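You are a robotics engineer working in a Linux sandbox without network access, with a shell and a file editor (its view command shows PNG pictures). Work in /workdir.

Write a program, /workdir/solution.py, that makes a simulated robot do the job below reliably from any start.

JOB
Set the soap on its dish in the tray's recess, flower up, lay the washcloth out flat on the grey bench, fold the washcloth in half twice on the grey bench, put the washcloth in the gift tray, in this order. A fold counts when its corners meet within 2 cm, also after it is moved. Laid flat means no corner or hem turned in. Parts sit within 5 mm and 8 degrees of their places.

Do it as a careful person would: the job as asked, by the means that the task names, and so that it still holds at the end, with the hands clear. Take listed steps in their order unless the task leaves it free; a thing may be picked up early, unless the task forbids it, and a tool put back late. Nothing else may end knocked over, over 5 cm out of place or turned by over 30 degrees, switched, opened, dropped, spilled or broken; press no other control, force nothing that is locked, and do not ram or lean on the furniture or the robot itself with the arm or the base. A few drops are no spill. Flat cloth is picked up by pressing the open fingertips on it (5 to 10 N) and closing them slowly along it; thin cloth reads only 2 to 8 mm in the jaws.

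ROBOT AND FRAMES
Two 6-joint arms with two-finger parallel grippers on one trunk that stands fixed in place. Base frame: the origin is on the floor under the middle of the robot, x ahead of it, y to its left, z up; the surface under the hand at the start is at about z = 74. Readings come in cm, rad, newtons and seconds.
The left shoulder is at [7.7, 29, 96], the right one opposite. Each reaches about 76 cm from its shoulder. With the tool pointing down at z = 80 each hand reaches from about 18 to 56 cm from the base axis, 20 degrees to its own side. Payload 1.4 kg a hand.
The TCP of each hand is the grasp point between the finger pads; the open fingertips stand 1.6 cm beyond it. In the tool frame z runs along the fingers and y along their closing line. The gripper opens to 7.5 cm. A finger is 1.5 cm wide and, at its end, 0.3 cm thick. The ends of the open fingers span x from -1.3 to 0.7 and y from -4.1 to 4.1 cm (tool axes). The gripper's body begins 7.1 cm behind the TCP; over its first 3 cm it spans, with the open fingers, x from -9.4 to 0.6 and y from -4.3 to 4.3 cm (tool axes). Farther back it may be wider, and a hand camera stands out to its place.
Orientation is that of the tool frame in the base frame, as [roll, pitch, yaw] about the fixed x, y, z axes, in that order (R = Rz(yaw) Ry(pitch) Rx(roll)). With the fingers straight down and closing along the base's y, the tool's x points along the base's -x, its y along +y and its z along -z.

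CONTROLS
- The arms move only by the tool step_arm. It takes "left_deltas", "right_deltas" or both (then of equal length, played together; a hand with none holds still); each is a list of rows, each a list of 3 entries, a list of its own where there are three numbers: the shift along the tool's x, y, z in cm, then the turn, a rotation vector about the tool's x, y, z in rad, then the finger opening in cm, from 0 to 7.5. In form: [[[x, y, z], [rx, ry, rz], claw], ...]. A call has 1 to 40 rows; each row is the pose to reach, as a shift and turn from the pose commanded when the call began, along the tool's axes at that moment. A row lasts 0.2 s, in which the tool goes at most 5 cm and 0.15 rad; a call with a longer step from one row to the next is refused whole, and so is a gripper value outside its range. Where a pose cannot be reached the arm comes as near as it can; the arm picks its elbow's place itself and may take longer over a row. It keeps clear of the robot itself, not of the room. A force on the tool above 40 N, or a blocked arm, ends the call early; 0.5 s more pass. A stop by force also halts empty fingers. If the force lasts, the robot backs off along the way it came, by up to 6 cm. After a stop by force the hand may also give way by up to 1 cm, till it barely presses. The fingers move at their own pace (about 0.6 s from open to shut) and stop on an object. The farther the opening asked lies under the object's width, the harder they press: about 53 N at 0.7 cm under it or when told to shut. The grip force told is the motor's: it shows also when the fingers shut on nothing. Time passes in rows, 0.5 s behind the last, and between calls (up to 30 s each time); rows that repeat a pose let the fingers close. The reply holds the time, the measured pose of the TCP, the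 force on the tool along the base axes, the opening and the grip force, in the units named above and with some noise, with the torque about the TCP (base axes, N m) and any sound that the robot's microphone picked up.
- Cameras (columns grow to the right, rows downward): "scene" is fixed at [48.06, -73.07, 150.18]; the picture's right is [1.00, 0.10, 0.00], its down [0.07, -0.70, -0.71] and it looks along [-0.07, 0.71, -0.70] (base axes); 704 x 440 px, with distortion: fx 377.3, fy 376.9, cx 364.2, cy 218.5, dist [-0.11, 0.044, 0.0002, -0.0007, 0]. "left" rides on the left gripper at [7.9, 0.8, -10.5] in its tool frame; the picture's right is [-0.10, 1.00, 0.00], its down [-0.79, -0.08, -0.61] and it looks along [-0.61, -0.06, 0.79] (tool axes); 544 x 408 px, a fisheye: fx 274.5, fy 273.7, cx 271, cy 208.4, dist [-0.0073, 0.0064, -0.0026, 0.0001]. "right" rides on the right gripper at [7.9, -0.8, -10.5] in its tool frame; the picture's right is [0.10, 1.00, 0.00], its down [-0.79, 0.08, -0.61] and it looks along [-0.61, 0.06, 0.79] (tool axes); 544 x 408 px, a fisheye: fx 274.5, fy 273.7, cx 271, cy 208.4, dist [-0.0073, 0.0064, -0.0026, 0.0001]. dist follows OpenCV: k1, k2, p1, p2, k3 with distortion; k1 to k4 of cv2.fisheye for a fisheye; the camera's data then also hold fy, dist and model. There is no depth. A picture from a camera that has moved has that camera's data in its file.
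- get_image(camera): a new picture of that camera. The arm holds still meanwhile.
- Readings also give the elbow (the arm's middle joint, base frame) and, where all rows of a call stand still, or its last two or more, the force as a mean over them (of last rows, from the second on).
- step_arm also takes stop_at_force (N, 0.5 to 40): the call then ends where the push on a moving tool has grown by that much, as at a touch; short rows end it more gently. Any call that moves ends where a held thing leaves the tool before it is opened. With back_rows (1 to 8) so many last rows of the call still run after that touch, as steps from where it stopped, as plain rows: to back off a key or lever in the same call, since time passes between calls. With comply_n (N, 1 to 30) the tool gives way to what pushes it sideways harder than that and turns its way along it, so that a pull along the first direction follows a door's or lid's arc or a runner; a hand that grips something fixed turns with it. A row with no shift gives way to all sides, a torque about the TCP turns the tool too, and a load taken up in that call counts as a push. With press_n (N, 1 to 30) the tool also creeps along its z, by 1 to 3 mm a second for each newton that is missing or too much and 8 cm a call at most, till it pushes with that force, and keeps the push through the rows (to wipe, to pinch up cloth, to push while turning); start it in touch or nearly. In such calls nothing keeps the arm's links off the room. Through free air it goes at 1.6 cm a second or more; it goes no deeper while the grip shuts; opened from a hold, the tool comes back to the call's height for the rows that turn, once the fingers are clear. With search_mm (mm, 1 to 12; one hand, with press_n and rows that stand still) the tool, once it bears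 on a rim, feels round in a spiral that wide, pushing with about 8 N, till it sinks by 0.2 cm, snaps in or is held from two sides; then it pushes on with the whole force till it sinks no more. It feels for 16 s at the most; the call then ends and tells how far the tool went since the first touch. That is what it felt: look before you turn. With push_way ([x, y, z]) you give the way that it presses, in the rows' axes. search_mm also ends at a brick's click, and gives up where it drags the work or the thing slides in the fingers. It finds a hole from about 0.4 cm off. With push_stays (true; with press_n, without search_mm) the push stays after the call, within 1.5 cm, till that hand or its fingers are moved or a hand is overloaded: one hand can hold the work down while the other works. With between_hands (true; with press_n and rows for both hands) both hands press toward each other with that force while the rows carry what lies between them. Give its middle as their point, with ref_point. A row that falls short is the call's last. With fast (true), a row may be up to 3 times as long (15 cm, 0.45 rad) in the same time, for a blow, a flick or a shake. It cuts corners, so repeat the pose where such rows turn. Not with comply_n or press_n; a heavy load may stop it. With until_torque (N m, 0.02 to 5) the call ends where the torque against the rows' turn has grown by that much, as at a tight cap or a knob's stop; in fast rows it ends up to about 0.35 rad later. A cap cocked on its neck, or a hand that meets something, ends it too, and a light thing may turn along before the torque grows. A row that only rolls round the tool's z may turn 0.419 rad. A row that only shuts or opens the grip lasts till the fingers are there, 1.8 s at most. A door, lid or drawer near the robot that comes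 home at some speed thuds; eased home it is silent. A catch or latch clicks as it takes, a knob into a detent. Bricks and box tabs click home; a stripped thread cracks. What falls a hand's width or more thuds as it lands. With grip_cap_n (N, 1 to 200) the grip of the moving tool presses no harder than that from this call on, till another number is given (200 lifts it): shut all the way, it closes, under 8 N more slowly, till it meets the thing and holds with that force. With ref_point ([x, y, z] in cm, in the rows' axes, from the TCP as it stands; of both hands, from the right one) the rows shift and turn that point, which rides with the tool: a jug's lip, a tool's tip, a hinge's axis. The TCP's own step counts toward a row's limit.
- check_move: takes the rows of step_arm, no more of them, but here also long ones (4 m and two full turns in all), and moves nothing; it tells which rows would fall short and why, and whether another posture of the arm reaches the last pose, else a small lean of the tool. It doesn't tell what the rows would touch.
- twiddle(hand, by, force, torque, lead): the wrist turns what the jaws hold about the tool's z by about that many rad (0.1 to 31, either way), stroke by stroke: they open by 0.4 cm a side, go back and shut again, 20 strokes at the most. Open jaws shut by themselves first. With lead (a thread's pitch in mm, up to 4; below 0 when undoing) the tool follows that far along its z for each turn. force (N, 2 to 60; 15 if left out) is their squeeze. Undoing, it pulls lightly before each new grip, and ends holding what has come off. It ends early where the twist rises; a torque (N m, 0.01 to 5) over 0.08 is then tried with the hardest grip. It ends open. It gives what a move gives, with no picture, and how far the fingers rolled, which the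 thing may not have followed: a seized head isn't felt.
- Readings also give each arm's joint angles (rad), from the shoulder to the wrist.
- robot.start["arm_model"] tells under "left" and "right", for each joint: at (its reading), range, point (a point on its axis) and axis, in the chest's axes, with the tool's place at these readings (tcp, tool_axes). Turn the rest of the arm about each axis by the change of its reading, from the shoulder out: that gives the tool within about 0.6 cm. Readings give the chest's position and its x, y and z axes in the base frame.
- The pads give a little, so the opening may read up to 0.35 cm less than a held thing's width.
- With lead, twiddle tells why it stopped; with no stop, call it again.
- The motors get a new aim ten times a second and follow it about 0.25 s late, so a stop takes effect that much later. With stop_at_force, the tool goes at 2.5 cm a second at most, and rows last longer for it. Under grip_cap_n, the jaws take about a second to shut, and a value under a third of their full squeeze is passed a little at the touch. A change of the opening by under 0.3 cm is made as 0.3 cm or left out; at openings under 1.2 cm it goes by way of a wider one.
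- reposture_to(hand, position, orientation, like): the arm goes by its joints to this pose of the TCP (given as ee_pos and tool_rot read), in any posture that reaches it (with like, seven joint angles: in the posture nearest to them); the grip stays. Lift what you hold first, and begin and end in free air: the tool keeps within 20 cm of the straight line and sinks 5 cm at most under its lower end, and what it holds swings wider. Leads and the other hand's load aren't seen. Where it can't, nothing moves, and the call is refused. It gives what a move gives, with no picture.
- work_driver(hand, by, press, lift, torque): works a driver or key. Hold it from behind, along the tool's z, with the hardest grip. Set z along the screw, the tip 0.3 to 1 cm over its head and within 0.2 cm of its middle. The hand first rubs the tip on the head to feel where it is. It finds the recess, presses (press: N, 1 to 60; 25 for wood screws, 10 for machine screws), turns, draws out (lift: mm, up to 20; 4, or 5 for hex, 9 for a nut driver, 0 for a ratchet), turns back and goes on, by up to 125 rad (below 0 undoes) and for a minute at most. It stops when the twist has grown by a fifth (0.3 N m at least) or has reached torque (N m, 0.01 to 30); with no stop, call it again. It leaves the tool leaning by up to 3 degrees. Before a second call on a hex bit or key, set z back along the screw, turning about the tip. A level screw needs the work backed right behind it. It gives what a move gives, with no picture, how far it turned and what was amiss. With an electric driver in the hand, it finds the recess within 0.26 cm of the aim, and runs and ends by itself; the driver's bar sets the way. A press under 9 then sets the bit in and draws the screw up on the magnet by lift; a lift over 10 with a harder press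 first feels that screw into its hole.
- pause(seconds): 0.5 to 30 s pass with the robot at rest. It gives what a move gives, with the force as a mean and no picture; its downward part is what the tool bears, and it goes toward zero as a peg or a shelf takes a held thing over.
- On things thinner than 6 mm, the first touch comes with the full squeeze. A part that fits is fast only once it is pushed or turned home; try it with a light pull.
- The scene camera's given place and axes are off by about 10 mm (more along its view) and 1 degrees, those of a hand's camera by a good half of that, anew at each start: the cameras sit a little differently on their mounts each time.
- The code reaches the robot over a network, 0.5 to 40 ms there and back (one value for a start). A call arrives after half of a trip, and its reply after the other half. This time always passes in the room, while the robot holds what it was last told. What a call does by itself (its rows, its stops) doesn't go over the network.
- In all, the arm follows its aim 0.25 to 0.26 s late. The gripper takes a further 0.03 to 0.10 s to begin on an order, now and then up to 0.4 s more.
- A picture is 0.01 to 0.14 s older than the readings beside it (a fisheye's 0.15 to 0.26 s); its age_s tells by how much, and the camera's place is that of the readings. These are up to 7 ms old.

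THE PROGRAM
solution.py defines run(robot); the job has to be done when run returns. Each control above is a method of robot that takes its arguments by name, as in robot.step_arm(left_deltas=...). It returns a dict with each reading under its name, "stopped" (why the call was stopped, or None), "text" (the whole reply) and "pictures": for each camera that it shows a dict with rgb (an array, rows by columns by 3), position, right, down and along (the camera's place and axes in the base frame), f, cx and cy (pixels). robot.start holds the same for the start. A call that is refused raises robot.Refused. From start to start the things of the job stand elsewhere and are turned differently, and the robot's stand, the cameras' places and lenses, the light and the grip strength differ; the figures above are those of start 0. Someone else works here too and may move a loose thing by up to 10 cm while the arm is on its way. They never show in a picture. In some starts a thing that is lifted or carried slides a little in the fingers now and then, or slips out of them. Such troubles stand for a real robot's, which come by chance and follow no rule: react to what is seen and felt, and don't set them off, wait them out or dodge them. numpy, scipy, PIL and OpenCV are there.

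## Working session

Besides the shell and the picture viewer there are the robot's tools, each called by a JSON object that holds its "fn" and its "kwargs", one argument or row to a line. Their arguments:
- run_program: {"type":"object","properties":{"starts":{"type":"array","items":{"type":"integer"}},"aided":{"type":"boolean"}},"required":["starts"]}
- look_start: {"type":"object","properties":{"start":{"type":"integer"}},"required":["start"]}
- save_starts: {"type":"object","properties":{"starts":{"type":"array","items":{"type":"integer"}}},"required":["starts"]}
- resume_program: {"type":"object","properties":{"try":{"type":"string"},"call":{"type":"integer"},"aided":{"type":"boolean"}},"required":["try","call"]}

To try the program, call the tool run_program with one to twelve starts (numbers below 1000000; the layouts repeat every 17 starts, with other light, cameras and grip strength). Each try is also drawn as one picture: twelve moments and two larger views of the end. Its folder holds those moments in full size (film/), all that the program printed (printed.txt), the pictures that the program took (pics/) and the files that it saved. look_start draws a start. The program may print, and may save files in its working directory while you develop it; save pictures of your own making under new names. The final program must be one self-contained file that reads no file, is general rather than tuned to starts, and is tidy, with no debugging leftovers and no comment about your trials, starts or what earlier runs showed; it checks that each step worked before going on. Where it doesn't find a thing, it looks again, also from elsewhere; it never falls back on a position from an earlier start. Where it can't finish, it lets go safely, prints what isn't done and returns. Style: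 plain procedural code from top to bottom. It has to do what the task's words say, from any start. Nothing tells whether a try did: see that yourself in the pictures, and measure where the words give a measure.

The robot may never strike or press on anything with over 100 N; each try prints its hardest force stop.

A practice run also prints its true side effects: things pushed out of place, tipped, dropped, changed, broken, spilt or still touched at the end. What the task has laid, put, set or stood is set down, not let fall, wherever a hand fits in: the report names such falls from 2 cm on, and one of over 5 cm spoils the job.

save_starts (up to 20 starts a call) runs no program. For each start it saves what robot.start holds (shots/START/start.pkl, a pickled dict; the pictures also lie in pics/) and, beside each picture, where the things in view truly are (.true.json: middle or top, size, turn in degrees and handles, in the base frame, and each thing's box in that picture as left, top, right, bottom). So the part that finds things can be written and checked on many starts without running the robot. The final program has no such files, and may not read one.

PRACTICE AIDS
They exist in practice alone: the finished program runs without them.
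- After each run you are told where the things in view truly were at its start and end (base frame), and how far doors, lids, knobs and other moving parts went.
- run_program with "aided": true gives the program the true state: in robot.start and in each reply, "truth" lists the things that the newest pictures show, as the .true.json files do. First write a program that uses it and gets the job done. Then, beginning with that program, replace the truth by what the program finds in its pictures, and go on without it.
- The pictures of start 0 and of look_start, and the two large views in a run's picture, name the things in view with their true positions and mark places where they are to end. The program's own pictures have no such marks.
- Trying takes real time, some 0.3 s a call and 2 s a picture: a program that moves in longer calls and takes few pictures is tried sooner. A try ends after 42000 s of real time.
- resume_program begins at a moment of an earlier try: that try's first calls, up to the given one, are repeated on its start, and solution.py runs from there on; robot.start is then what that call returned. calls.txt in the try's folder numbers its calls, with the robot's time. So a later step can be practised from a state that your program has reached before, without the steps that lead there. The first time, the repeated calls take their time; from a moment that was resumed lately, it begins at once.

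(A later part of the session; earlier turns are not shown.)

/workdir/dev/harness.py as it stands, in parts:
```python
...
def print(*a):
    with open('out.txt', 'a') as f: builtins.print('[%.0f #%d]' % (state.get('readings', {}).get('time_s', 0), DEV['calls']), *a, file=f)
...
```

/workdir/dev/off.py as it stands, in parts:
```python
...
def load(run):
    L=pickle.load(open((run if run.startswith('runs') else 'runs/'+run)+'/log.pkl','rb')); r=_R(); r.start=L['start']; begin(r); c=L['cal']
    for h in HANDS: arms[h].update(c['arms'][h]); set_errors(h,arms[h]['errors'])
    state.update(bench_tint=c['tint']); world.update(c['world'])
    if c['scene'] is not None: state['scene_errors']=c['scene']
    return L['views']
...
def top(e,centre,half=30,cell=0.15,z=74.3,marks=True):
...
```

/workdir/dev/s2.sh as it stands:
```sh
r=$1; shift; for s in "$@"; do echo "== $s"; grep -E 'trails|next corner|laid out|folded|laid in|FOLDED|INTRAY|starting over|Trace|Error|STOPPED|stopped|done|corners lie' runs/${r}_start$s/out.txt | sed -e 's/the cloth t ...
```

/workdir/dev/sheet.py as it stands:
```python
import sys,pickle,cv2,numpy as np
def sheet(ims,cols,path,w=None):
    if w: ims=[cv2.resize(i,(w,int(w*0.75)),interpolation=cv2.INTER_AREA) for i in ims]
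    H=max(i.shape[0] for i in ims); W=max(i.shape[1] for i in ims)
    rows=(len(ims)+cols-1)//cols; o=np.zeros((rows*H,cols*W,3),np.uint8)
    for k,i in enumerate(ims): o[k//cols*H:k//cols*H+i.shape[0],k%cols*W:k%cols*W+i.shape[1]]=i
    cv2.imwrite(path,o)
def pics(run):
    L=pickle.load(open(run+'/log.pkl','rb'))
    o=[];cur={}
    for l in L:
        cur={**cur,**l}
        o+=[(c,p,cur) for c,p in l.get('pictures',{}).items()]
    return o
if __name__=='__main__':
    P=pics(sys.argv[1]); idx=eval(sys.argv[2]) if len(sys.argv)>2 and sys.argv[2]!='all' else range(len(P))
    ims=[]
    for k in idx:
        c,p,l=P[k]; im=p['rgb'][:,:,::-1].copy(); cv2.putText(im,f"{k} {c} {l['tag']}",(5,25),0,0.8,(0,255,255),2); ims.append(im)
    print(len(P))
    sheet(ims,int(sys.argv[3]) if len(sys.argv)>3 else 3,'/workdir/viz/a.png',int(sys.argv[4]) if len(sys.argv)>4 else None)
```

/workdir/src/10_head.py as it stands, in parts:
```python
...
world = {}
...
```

```bash
cd /workdir; ls runs | grep 017 | tr '\n' ' '; sh dev/s2.sh 017 0 2 3 6 7 8 9 10 11 12 14 15; cat dev/show.py dev/raw.py; cat dev/off.py
```

```text
017_start0 017_start10 017_start11 017_start12 017_start14 017_start15 017_start2 017_start3 017_start6 017_start7 017_start8 017_start9 == 0
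[15] STOPPED  stopped in row 9 (left hand): the held thing left the tool; the commanded pose is now the measur|[37] STOPPED  stopped in row 1 (left hand): the held thing left the tool; the commanded pose is now the measur|[223] tr 31.6|[245] nc 94 degrees, 24.2 |[280] laid out  [29.7 29.2 29.  30. ], st 0.5, bl 0.6|[329] laid out  [29.8 30.2 29.3 30.2], st 0.6, bl 0.8|[389] folded once  [15.  30.2 14.5 30.7], st 0.8, bl 1.2|[452] folded twice  [16.4 15.3 15.1 15.6], st 0.7, bl 1.1|[452] FOLDED [[-0.6, -0.7, 0.6], [-0.2, -0.3, 1.3], [-0.7, 0.6, 2.1]] spread 1.3|[528] laid in  [12.7 14.7 10.1 15.6], st 0.9, bl 1.2|[528] mishap the folded washcloth does not lie neatly in the tray|[528] INTRAY [[-1.2, -1.1, 0.6], [-0.0, 0.2, 1.1], [-0.5, 1.7, 2.0]] spread 2.79 ok False|[543] XX: again|[600] tr 9.7|[668] tr 34.6|[690] nc 134 degrees, 27.3 |[690] XX: no second corner of the washcloth came free|[713] all done|
== 2
[148] tr 31.2|[173] nc 94 degrees, 25.3 |[206] laid out  [29.8 29.2 29.1 30.3], st 0.7, bl 0.5|[254] laid out  [29.9 29.6 29.4 30.2], st 0.5, bl 0.5|[313] folded once  [14.8 30.2 14.6 31.4], st 1.1, bl 1.6|[378] folded twice  [15.9 14.9 15.5 15.9], st 0.4, bl 0.7|[378] FOLDED [[-0.6, -0.9, 0.6], [0.2, -0.9, 1.2], [-0.5, -0.0, 2.1]] spread 1.14|[449] laid in  [16.4 15.6 14.7 15.1], st 0.4, bl 0.7|[449] INTRAY [[-0.3, 1.0, 0.6], [0.2, 0.5, 1.1], [0.3, 3.1, 2.0]] spread 3.11 ok True|[464] XX: again|[506] tr 29.9|[570] tr 24.0|[630] tr 29.2|[688] tr 26.7|[741] XX: the washcloth would not hang from a corner|[751] all done|
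== 3
[201] tr 33.9|[224] nc 95 degrees, 24.8 |[258] laid out  [29.5 28.2 28.3 29.8], st 0.8, bl 0.5|[305] laid out  [29.7 29.3 29.3 29.9], st 0.6, bl 0.5|[362] folded once  [15.  29.6 15.  30.4], st 0.9, bl 1.3|[425] folded twice  [15.8 14.9 15.2 15.9], st 0.4, bl 0.7|[425] FOLDED [[0.1, -0.4, 0.6], [-0.1, -0.8, 1.2], [-0.3, 0.3, 2.2]] spread 1.12|[498] laid in  [16.1 14.8 14.1 16.2], st 0.4, bl 0.6|[498] INTRAY [[-0.5, -1.3, 0.2], [-0.5, -1.2, 0.8], [-0.7, -0.1, 1.9]] spread 1.36 ok True|[513] XX: again|[557] tr 16.9|[618] tr 31.5|[642] nc 95 degrees, 23.4 |[676] laid out  [29.8 27.7 22.2 30. ], st 1.8, bl 0.4|[724] laid out  [29.9 29.7 24.2 30. ], st 1.2, bl 0.4|[772] laid out  [29.5 29.  28.6 30. ], st 0.5, bl 0.4|[803] XX: the right hand did not get hold of the washcloth's edge|[818] all done|
== 6
[138] tr 31.6|[176] nc 97 degrees, 23.5 |[211] laid out  [29.8 29.2 29.  29.9], st 0.7, bl 0.7|[258] laid out  [29.6 29.8 29.6 30.1], st 0.6, bl 0.7|[317] folded once  [15.1 29.9 14.9 30.3], st 0.7, bl 0.8|[382] folded twice  [15.6 14.7 14.7 15.7], st 0.4, bl 0.7|[382] FOLDED [[-0.3, -0.7, 0.6], [-0.6, -0.8, 1.2], [-1.8, 0.4, 2.3]] spread 1.84|[474] laid in  [13.8 14.7 11.3 16.7], st 0.5, bl 0.7|[474] mishap the folded washcloth does not lie neatly in the tray|[474] INTRAY [[-0.7, -2.0, 0.0], [-0.8, -2.0, 0.6], [-1.6, -0.8, 2.0]] spread 2.16 ok False|[488] XX: again|[535] tr 15.1|[598] tr 30.5|[623] XX: the left hand did not get hold of the washcloth|[677] tr 30.3|[704] nc 114 degrees, 27.0 |[738] laid out  [21.1 29.6 25.1 29.2], st 0.7, bl 0.4|[785] laid out  [21.1 30.4 27.6 29.5], st 2.1, bl 0.4|[833] laid out  [21.5 30.6 28.5 29.5], st 0.8, bl 0.4|[880] laid out  [21.8 30.6 29.7 29.6], st 2.1, bl 0.4|[880] XX: the washcloth did not come to lie flat|[889] all done|
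== 7
[46] STOPPED set_into_tray stopped in row 1 (right hand): the held thing left the tool; the commanded pose is |[66] STOPPED set_into_tray stopped in row 4 (right hand): the held thing left the tool; the commanded pose is |[219] tr 35.6|[243] nc 94 degrees, 26.2 |[277] laid out  [29.5 28.8 28.8 30.2], st 0.7, bl 0.5|[326] laid out  [29.7 29.8 29.3 30. ], st 0.5, bl 0.6|[384] folded once  [14.7 30.1 14.9 30.5], st 0.5, bl 0.7|[446] folded twice  [16.5 14.9 14.6 16.5], st 0.5, bl 0.8|[446] FOLDED [[0.2, -0.4, 0.6], [-0.4, -2.3, 1.2], [-0.7, -0.9, 1.7]] spread 2.38|[544] XX: the right hand did not get hold of the washcloth's edge|[580] tr 15.1|[641] tr 25.4|[706] tr 33.2|[733] nc 95 degrees, 25.4 |[769] laid out  [29.4 29.4 29.7 30. ], st 0.5, bl 0.6|[817] laid out  [30.2 29.5 29.7 30. ], st 0.8, bl 0.6|[875] folded once  [15.2 30.  14.9 30.4], st 0.6, bl 1.0|[938] folded twice  [16.1 15.1 14.9 15.6], st 0.5, bl 0.7|[938] FOLDED [[-0.7, -0.8, 0.3], [-0.8, -0.9, 1.5], [-1.8, -0.3, 2.2]] spread 1.8|[1010] laid in  [16.1 15.  15.3 15.9], st 0.9, bl 1.0|[1010] INTRAY [[-0.9, -1.0, 0.3], [-0.6, -0.3, 1.2], [-1.5, 0.5, 2.0]] spread 1.65 ok True|[1031] all done|
== 8
[224] tr 33.7|[248] nc 94 degrees, 25.9 |[265] XX: the left hand did not get hold of the washcloth's edge|[318] tr 32.0|[341] nc 89 degrees, 26.3 |[374] laid out  [28.7 29.3  1.9 38.3], st 0.5, bl 0.6|[374] XX: the washcloth did not come to lie flat|[412] tr 30.7|[435] nc 101 degrees, 24.6 |[467] laid out  [21.5 23.7  7.  39.5], st 6.3, bl 0.0|[467] XX: the washcloth did not come to lie flat|[504] tr 31.0|[532] nc 141 degrees, 24.2 |[532] XX: no second corner of the washcloth came free|[584] tr 28.6|[646] tr 25.0|[707] tr 26.6|[772] tr 28.3|[820] XX: the washcloth would not hang from a corner|[831] all done|
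== 9
[176] tr 34.0|[206] nc 95 degrees, 24.9 |[240] laid out  [29.6 28.9 29.1 29.8], st 0.7, bl 0.5|[289] laid out  [29.7 29.6 29.4 29.8], st 0.6, bl 0.4|[348] folded once  [14.8 30.  14.6 31.1], st 0.8, bl 1.2|[412] folded twice  [15.6 15.1 15.2 16. ], st 0.5, bl 0.7|[412] FOLDED [[-0.8, -0.9, 0.6], [-0.6, -1.1, 1.7], [-0.7, -0.0, 2.1]] spread 1.25|[486] laid in  [15.5 14.9 14.2 16. ], st 1.1, bl 0.6|[486] INTRAY [[0.1, -1.5, 0.0], [0.7, -1.3, 0.9], [1.7, 1.4, 1.8]] spread 3.31 ok True|[500] XX: again|[544] tr 36.3|[557] XX: the washcloth slipped from the fingers|[607] tr 36.1|[629] nc 138 degrees, 27.8 |[629] XX: no second corner of the washcloth came free|[681] tr 25.2|[743] tr 32.0|[765] nc 89 degrees, 26.7 |[799] laid out  [28.8 28.7 29.4 29.8], st 0.6, bl 0.5|[848] laid out  [29.6 29.5 29.6 29.9], st 0.6, bl 0.4|[905] folded once  [15.4 30.3 14.8 30.7], st 0.6, bl 0.9|[968] folded twice  [16.4 14.  15.9 15.5], st 0.5, bl 0.8|[968] FOLDED [[-0.2, -0.4, 0.5], [0.3, -0.9, 1.1], [0.3, 0.4, 1.8]] spread 1.3|[1041] laid in  [16.2 14.5 16.  16.3], st 0.8, bl 1.2|[1041] INTRAY [[0.2, -1.8, 0.0], [1.6, -0.8, 1.0], [2.2, 0.8, 1.8]] spread 3.28 ok True|[1062] all done|
== 10
[46] STOPPED set_into_tray stopped in row 12 (right hand): the held thing left the tool; the commanded pose is|[195] tr 33.1|[219] nc 121 degrees, 24.3 |[254] laid out  [29.4 29.1 30.  30. ], st 0.8, bl 0.6|[303] laid out  [29.3 29.6 29.6 30. ], st 0.6, bl 0.5|[362] folded once  [14.8 29.9 15.  30.9], st 0.7, bl 1.0|[426] folded twice  [15.8 15.  15.  16.1], st 0.5, bl 0.8|[426] FOLDED [[0.4, -0.5, 0.8], [-0.5, -1.0, 1.2], [-0.9, 0.3, 2.1]] spread 1.53|[497] laid in  [15.9 15.2 14.5 15.9], st 0.5, bl 0.7|[497] INTRAY [[0.1, -0.7, 0.5], [-0.6, -0.5, 1.1], [-0.1, 2.8, 2.0]] spread 3.5 ok True|[512] XX: again|[555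] tr 25.5|[632] tr 24.4|[693] tr 32.2|[716] nc 97 degrees, 22.0 |[750] laid out  [30.  26.7 30.  16.2], st 2.9, bl 0.6|[799] laid out  [29.9 28.1 21.7 28.9], st 2.8, bl 0.5|[848] laid out  [30.  29.5 28.7 30.1], st 0.7, bl 0.5|[906] folded once  [14.6 30.  14.8 30.6], st 0.7, bl 0.8|[971] folded twice  [15.9 14.8 14.8 15.9], st 0.5, bl 0.7|[971] FOLDED [[0.5, -0.5, 0.7], [-0.3, -0.8, 1.6], [-0.5, 0.4, 2.1]] spread 1.35|[1045] laid in  [15.8 15.1 14.7 15.8], st 0.4, bl 0.7|[1045] INTRAY [[0.7, -0.8, 0.5], [0.2, -0.8, 1.1], [0.2, 1.3, 2.1]] spread 2.14 ok True|[1066] all done|
== 11
[175] tr 33.8|[199] nc 96 degrees, 26.2 |[233] laid out  [29.7 28.8 28.8 29.8], st 0.7, bl 0.4|[281] laid out  [29.8 29.6 29.6 29.9], st 0.6, bl 0.6|[339] folded once  [14.7 29.7 14.8 30.7], st 0.7, bl 1.0|[403] folded twice  [15.8 14.4 14.9 15.5], st 0.5, bl 0.7|[403] FOLDED [[-0.3, -0.7, 0.6], [-0.5, -0.7, 1.3], [-1.1, 0.2, 2.0]] spread 1.2|[473] laid in  [16.1 15.2 14.5 15.9], st 0.6, bl 0.9|[473] INTRAY [[-0.9, -1.0, 0.5], [-0.8, -0.5, 1.2], [-0.6, 1.8, 1.9]] spread 2.8 ok True|[486] XX: again|[530] tr 17.9|[589] tr 24.8|[651] tr 28.0|[718] tr 26.6|[767] XX: the washcloth would not hang from a corner|[778] all done|
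== 12
[220] tr 20.1|[285] tr 33.1|[309] nc 142 degrees, 22.3 |[309] XX: no second corner of the washcloth came free|[468] XX: no corner of the washcloth could be taken|[605] XX: no corner of the washcloth could be taken|[736] XX: no corner of the washcloth could be taken|[742] all done|
== 14
[233] tr 34.5|[256] nc 93 degrees, 26.4 |[290] laid out  [29.4 29.  29.1 29.9], st 1.0, bl 0.4|[338] laid out  [29.9 29.7 29.4 29.9], st 0.9, bl 0.4|[397] folded once  [14.9 30.3 14.8 30.9], st 0.5, bl 0.9|[463] folded twice  [15.9 15.2 15.2 15.7], st 0.4, bl 0.7|[463] FOLDED [[-0.3, -0.7, 0.6], [-0.2, -0.4, 1.4], [-0.4, 0.8, 2.1]] spread 1.5|[536] laid in  [16.4 15.2 14.9 15.9], st 0.6, bl 0.8|[536] mishap the folded washcloth does not lie neatly in the tray|[536] INTRAY [[-0.9, -0.3, 1.8], [-0.5, 0.4, 1.7], [-0.4, 1.8, 2.1]] spread 2.12 ok False|[549] XX: again|[598] tr 10.7|[658] tr 26.4|[719] tr 31.9|[742] nc 135 degrees, 24.3 |[742] XX: no second corner of the washcloth came free|[765] all done|
== 15
[151] tr 33.2|[175] nc 139 degrees, 26.0 |[175] XX: no second corner of the washcloth came free|[232] tr 33.6|[255] nc 151 degrees, 25.6 |[255] XX: no second corner of the washcloth came free|[305] tr 22.6|[366] tr 31.9|[393] nc 119 degrees, 30.9 |[427] laid out  [12.1 31.  27.3 29.8], st 2.0, bl 0.5|[427] XX: the washcloth did not come to lie flat|[465] tr 28.7|[526] tr 30.5|[548] nc 122 degrees, 24.6 |[582] laid out  [29.5 29.3 29.6 30. ], st 0.6, bl 0.6|[631] laid out  [29.7 29.9 29.9 30.1], st 0.4, bl 0.6|[689] folded once  [15.  30.  14.8 30.1], st 0.7, bl 1.1|[754] folded twice  [15.7 15.1 15.  15.7], st 0.5, bl 0.7|[754] FOLDED [[-0.8, -0.8, 0.8], [-0.5, -0.8, 1.4], [-1.1, 0.4, 2.2]] spread 1.34|[826] laid in  [15.8 14.9 14.4 16. ], st 0.4, bl 0.7|[826] INTRAY [[-1.1, -1.1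, 0.6], [-0.6, -0.6, 1.1], [-0.7, 1.3, 2.1]] spread 2.47 ok True|[848] all done|
"""show.py RUNGLOB TAGREGEX [cols] [mode raw|top] [width]"""
import sys,re; sys.path.insert(0,'/workdir/dev')
from off import *
a=sys.argv[1:]+[None]*5; ims=[]; W=int(a[4] or 320)
if os.path.exists('viz/a.png'): os.remove('viz/a.png')
for run in sum([sorted(glob.glob('runs/'+g)) for g in a[0].split(',')],[]):
    V=load(run); t=world['tray']; b=world['board']; c=[(t[0]+b[0])/2-2,(t[1]+b[1])/2+1]
    for k,e in enumerate(V):
        if re.search(a[1],f"{k}:{e['camera']}:{e['tag']}:"):
            im=top(e,c,28,56/W)[0] if (a[3] or 'top')=='top' else cv2.resize(e['picture']['rgb'][:,:,::-1],(W,W*3//4),interpolation=cv2.INTER_AREA)
            cv2.putText(im,f"s{run.split('start')[1]} {k} {e['camera'][0]} {e['tag'][-22:]}",(3,14),0,.45,(0,255,255),1); ims.append(im)
print(len(ims)); sheet(ims,int(a[2] or 5),'viz/a.png')
"""raw.py RUNGLOBS TAGREGEX cols width [marks] : raw pictures w/ true corners"""
import sys,re; sys.path.insert(0,'/workdir/dev')
from off import *
a=sys.argv[1:]+[None]*5; ims=[]; W=int(a[3] or 400)
if os.path.exists('viz/a.png'): os.remove('viz/a.png')
for run in sum([sorted(glob.glob('runs/'+g)) for g in a[0].split(',')],[]):
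    V=load(run)
    for k,e in enumerate(V):
        if re.search(a[1],f"{k}:{e['camera']}:{e['tag']}:"):
            im=e['picture']['rgb'][:,:,::-1].copy(); v=mv(e)
            if a[4]!='0':
                for i,c in enumerate(e['truth']['washcloth']['own_corners']): cv2.circle(im,tuple(int(x) for x in project(v,np.array(c))),2,(0,0,255),-1)
            im=cv2.resize(im,(W,W*3//4),interpolation=cv2.INTER_AREA)
            cv2.putText(im,f"s{run.split('start')[1]} {k} {e['camera'][0]} {e['tag'][-26:]}",(3,14),0,.45,(0,255,255),1); ims.append(im)
print(len(ims)); sheet(ims,int(a[2] or 4),'viz/a.png')
"""offline: from off import *; V=load('runs/006_start0') -> views (made lazily)"""
import sys,pickle,glob,os,time
os.chdir('/workdir')
exec(''.join(open(f).read() for f in sorted(glob.glob('src/*.py'))))
np.set_printoptions(precision=2,suppress=True,linewidth=200)
from sheet import sheet
class _R: pass
def load(run):
    L=pickle.load(open((run if run.startswith('runs') else 'runs/'+run)+'/log.pkl','rb')); r=_R(); r.start=L['start']; begin(r); c=L['cal']
    for h in HANDS: arms[h].update(c['arms'][h]); set_errors(h,arms[h]['errors'])
    state.update(bench_tint=c['tint']); world.update(c['world'])
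    if c['scene'] is not None: state['scene_errors']=c['scene']
    return L['views']
def mv(e):
    state['readings']=e['readings']; v=make_view(e['camera'],e['picture']); v['e']=e; return v
def top(e,centre,half=30,cell=0.15,z=74.3,marks=True):
    v=e if 'eye' in e else mv(e); e=v['e']; g=make_grid(np.array(centre)-half,np.array(centre)+half,cell)[::-1,::-1]
    im=np.nan_to_num(top_view(v,e['picture']['rgb'][:,:,::-1].astype(np.float32),g,z)).astype(np.uint8).copy()
    px=lambda p:tuple(int(x) for x in((g[0,0]-np.array(p)[:2])/cell)[::-1])
    t=e['truth'].get('washcloth')
    if t and marks:
        for i,c in enumerate(t['own_corners']):
            q=on_level(v,project(v,np.array(c))[None],z)[0]; cv2.circle(im,px(q),3,(0,0,255),-1); cv2.putText(im,str(i),px(q),0,.6,(0,255,255),2)
    return im,px
```

```bash
cd /workdir; cat > dev/sp1.py <<'E'
import sys,re; sys.path.insert(0,'/workdir/dev')
from off import *
for s in sys.argv[2:]:
    V=load(f'{sys.argv[1]}_start{s}')
    print('==',s,' '.join(f"{k}{e['camera'][0]}:{e['tag'].split('>')[-1][:9]}@{e['readings']['time_s']:.0f}" for k,e in enumerate(V) if re.search('trail_out|beside|neighb|uncover',e['who']+e['tag'])))
E
python3 dev/sp1.py 017 15 8 12
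```

```text
== 15 22s:find_clot@120 23l:find_clot@124 24r:find_clot@125 25l:trail_out@151 26l:take_neig@175 28s:find_clot@197 29l:find_clot@201 30r:find_clot@202 31l:trail_out@232 32l:take_neig@255 34s:find_clot@276 35l:find_clot@280 36r:find_clot@282 37l:trail_out@305 38s:find_clot@326 39l:find_clot@330 40r:find_clot@331 41s:find_clot@336 42l:find_clot@341 43r:find_clot@342 44l:trail_out@366 45l:take_neig@393 46l:take_edge@397 50s:find_clot@433 51l:find_clot@437 52r:find_clot@438 53l:trail_out@465 54s:find_clot@485 55l:find_clot@489 56r:find_clot@490 57s:find_clot@496 58l:find_clot@500 59r:find_clot@501 60l:trail_out@526 61l:take_neig@548 62l:take_edge@551
== 8 30s:find_clot@192 31l:find_clot@197 32r:find_clot@198 33l:trail_out@224 34l:take_neig@248 35l:take_edge@250 36l:take_edge@256 37l:take_edge@262 39s:find_clot@287 40l:find_clot@291 41r:find_clot@292 42l:trail_out@318 43l:take_neig@341 44l:take_edge@344 48s:find_clot@380 49l:find_clot@385 50r:find_clot@386 51l:trail_out@412 52l:take_neig@435 53l:take_edge@438 57s:find_clot@474 58l:find_clot@478 59r:find_clot@479 60l:trail_out@504 61l:take_neig@532 63s:find_clot@553 64l:find_clot@558 65r:find_clot@559 66l:trail_out@584 67s:find_clot@605 68l:find_clot@609 69r:find_clot@610 70s:find_clot@615 71l:find_clot@619 72r:find_clot@620 73l:trail_out@646 74s:find_clot@666 75l:find_clot@670 76r:find_clot@672 77s:find_clot@677 78l:find_clot@681 79r:find_clot@682 80l:trail_out@707 81s:find_clot@732 82l:find_clot@736 83r:find_clot@737 84s:find_clot@742 85l:find_clot@746 86r:find_clot@747 87l:trail_out@772 88s:find_clot@793 89l:find_clot@797 90r:find_clot@798 91s:find_clot@803 92l:find_clot@807 93r:find_clot@808
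== 12 20s:find_clot@104 21l:find_clot@109 22r:find_clot@110 23s:find_clot@117 24l:find_clot@122 25r:find_clot@123 26s:uncover@139 36s:find_clot@192 37l:find_clot@196 38r:find_clot@198 39l:trail_out@220 40s:find_clot@240 41l:find_clot@246 42r:find_clot@247 43s:find_clot@254 44l:find_clot@259 45r:find_clot@260 46l:trail_out@285 47l:take_neig@309 49s:find_clot@330 50l:find_clot@335 51r:find_clot@336 52s:find_clot@355 53l:find_clot@360 54r:find_clot@361 55s:find_clot@376 56l:find_clot@381 57r:find_clot@382 58s:find_clot@397 59l:find_clot@402 60r:find_clot@403 61s:find_clot@421 62l:find_clot@426 63r:find_clot@427 64s:find_clot@442 65l:find_clot@447 66r:find_clot@448 68s:find_clot@473 69l:find_clot@478 70r:find_clot@479 71s:find_clot@499 72l:find_clot@504 73r:find_clot@505 74s:find_clot@519 75l:find_clot@524 76r:find_clot@525 77s:find_clot@544 78l:find_clot@549 79r:find_clot@550 80s:find_clot@568 81l:find_clot@572 82r:find_clot@574 83s:find_clot@588 84l:find_clot@593 85r:find_clot@594 87s:find_clot@611 88l:find_clot@616 89r:find_clot@617 90s:find_clot@632 91l:find_clot@637 92r:find_clot@638 93s:find_clot@652 94l:find_clot@657 95r:find_clot@658 96s:find_clot@673 97l:find_clot@678 98r:find_clot@679 99s:find_clot@699 100l:find_clot@704 101r:find_clot@705 102s:find_clot@719 103l:find_clot@724 104r:find_clot@725
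```

```bash
cd /workdir; python3 dev/show.py '017_start15,017_start8,017_start12,017_start14' 'left:.*(trail_out|take_neighbouring_corner):' 7 top 270
```

```text
31
```

View /workdir/viz/a.png

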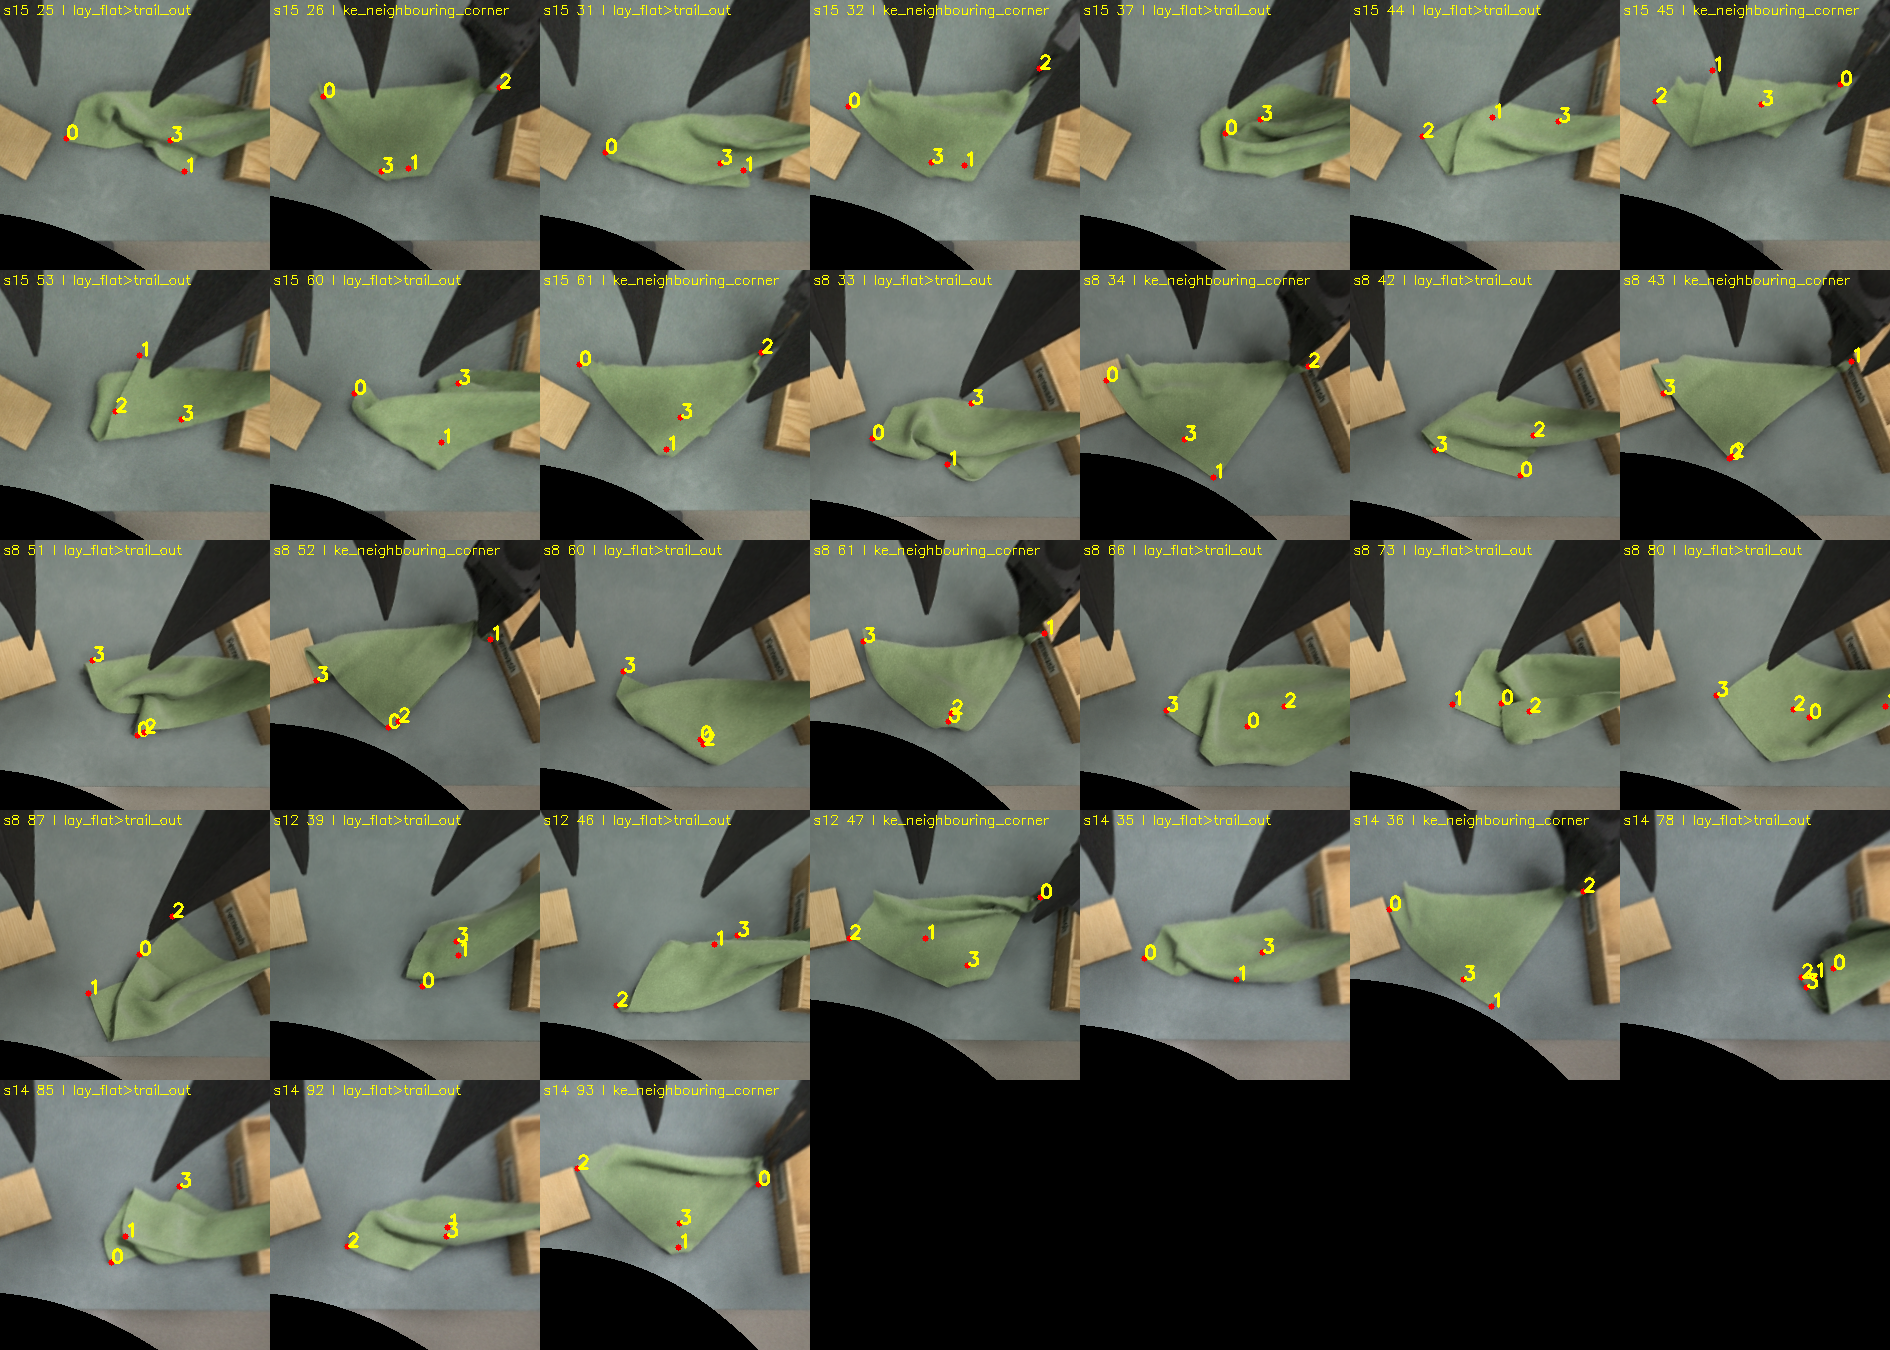

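```bash
cd /workdir; cat > dev/sp2.py <<'E'
"""sp2.py RUN start:t0:t1 ... : merged top views of look_down pairs"""
import sys,re; sys.path.insert(0,'/workdir/dev')
from off import *
ims=[]; W=270
for a in sys.argv[3:]:
    s,t0,t1=a.split(':'); V=load(f'{sys.argv[1]}_start{s}'); t=world['tray']; b=world['board']; c=[(t[0]+b[0])/2-2,(t[1]+b[1])/2+1]
    for k,e in enumerate(V):
        T=e['readings']['time_s']
        if float(t0)<=T<=float(t1) and re.search(sys.argv[2],f"{e['camera']}:{e['tag']}:"):
            im=top(e,c,28,56/W)[0]
            cv2.putText(im,f"s{s} {k} {e['camera'][0]} {T:.0f} {e['tag'].split('>')[-1][:12]}",(3,14),0,.45,(0,255,255),1); ims.append(im)
print(len(ims)); sheet(ims,7,'viz/a.png')
E
python3 dev/sp2.py 017 'left:.*(trail_out|take_neighbouring_corner|measure_sheet|take_edge):' 6:660:890 15:390:430 10:690:850 8:245:375 8:436:470 | tail -1
```

```text
31
```

View /workdir/viz/a.png

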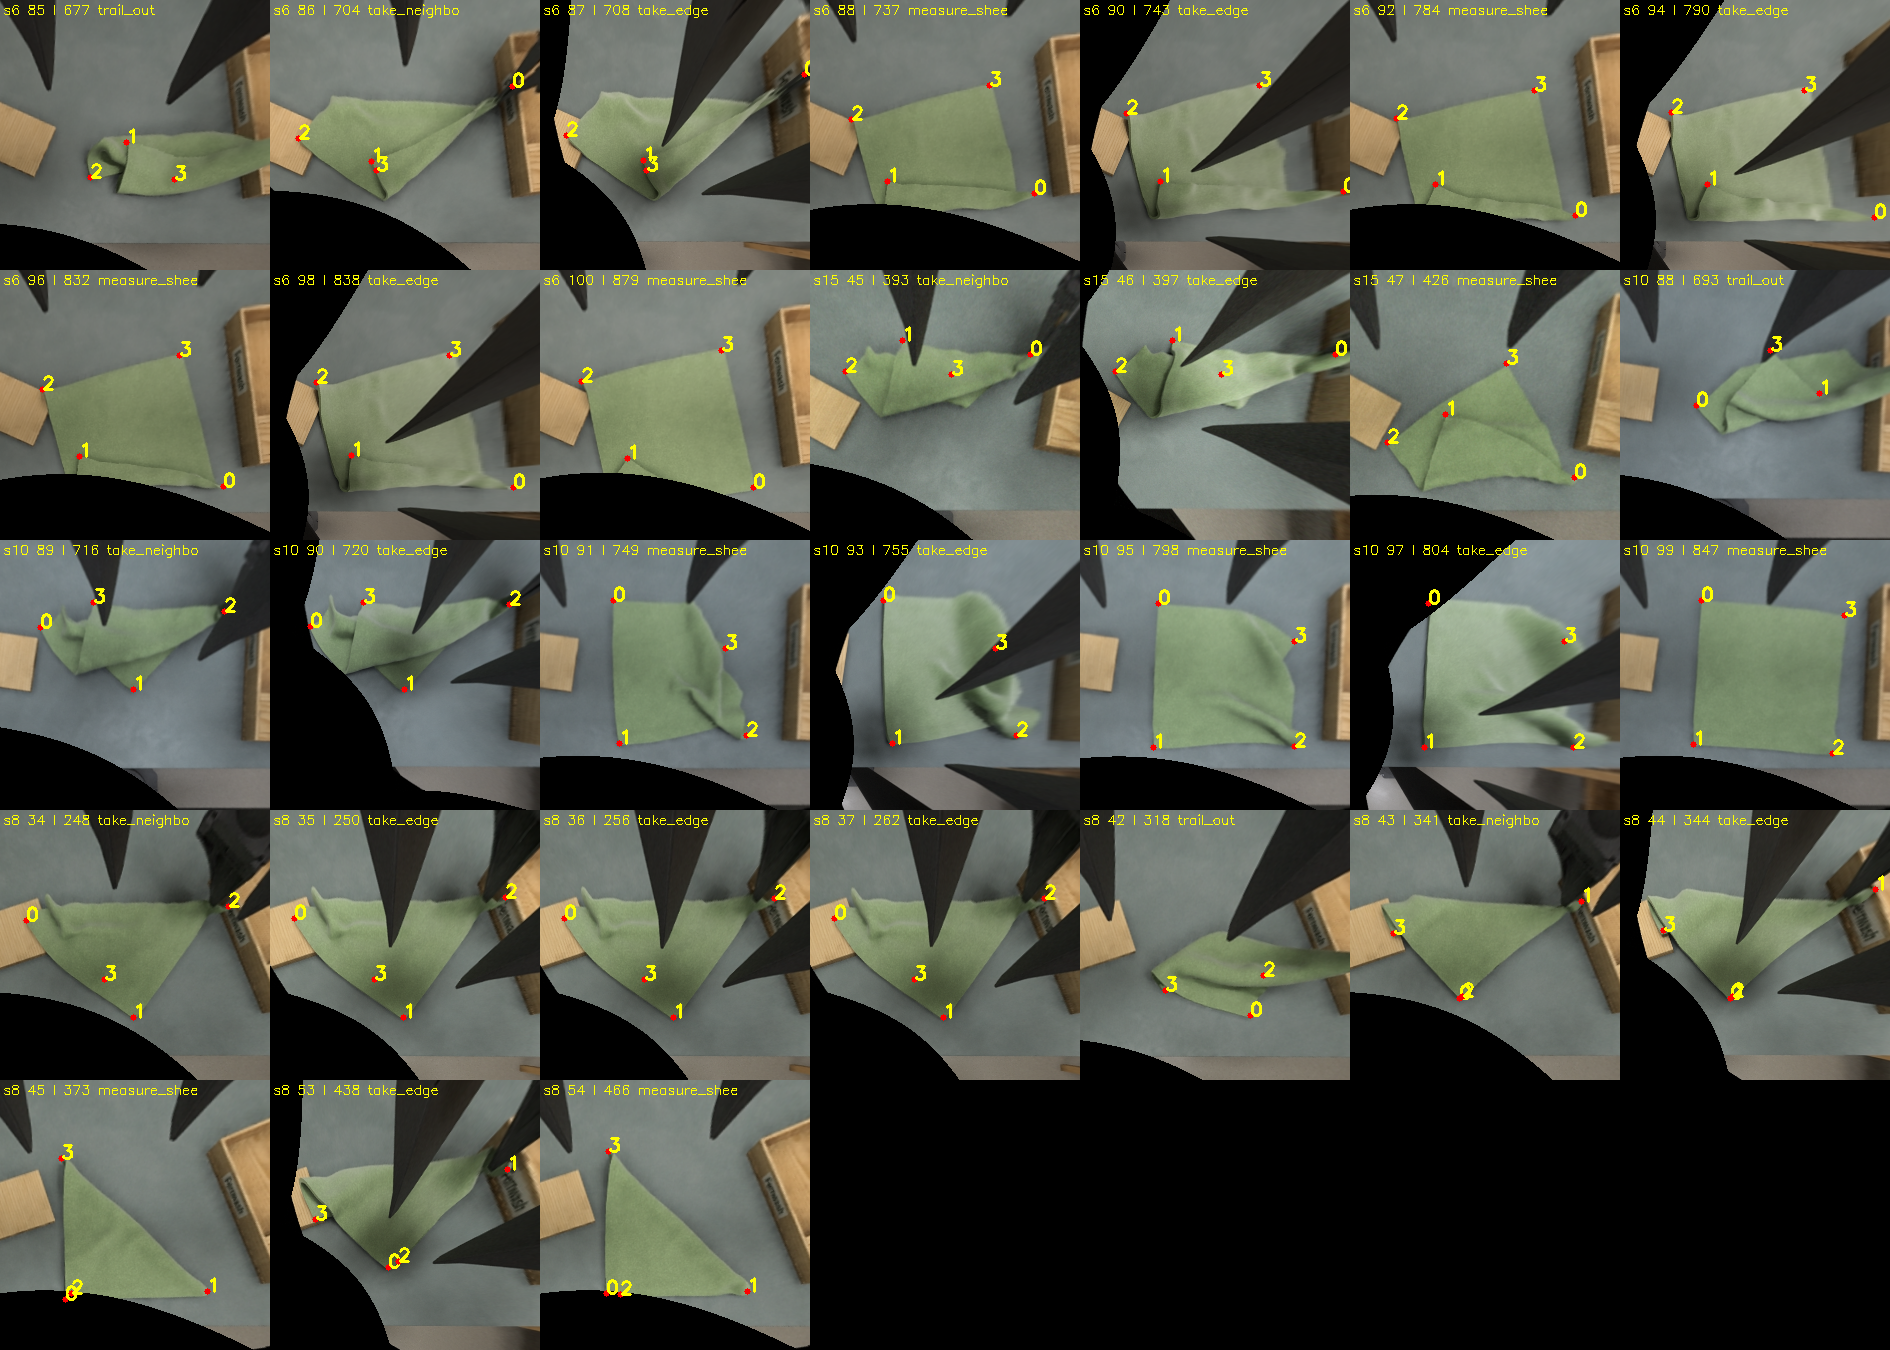

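```bash
cd /workdir; grep -n 'scoop\|pinch' runs/017_start8/out.txt | head -8; cat > dev/sp3.py <<'E'
"""first trail + triangle per start"""
import sys,re; sys.path.insert(0,'/workdir/dev')
from off import *
ims=[]; W=235
for run in sum([sorted(glob.glob('runs/'+g)) for g in sys.argv[1].split(',')],[]):
    V=load(run); t=world['tray']; b=world['board']; c=[(t[0]+b[0])/2-2,(t[1]+b[1])/2+1]
    for pat_ in ('left:.*trail_out:','left:.*take_neighbouring_corner:'):
        for k,e in enumerate(V):
            if re.search(pat_,f"{e['camera']}:{e['tag']}:"):
                im=top(e,c,26,52/W)[0]
                cv2.putText(im,f"{run[5:].replace('start','')} {k} {e['readings']['time_s']:.0f}",(3,14),0,.45,(0,255,255),1); ims.append(im); break
print(len(ims)); sheet(ims,8,'viz/a.png')
E
python3 dev/sp3.py '016_*,017_*'
```

```text
22:[211 #128] . pinch right True 0.28
24:[235 #138] . pinch left True 0.4
27:[250 #149] ODD take_neighbouring_corner>take_edge>scoop left hand out of reach, approached as far as the arm can: row 1 (row 1: the arm would meet the other arm; short by 1.7 cm and 0.017 rad)
28:[251 #149] . scoop left False 7.01
32:[256 #155] ODD take_neighbouring_corner>take_edge>scoop left hand out of reach, approached as far as the arm can: row 1 (row 1: the arm would meet the other arm; short by 1.7 cm and 0.017 rad)
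33:[257 #155] . scoop left False 7.01
37:[262 #161] ODD take_neighbouring_corner>take_edge>scoop left hand out of reach, approached as far as the arm can: row 1 (row 1: the arm would meet the other arm; short by 1.7 cm and 0.017 rad)
38:[262 #161] . scoop left False 7.25
43
```

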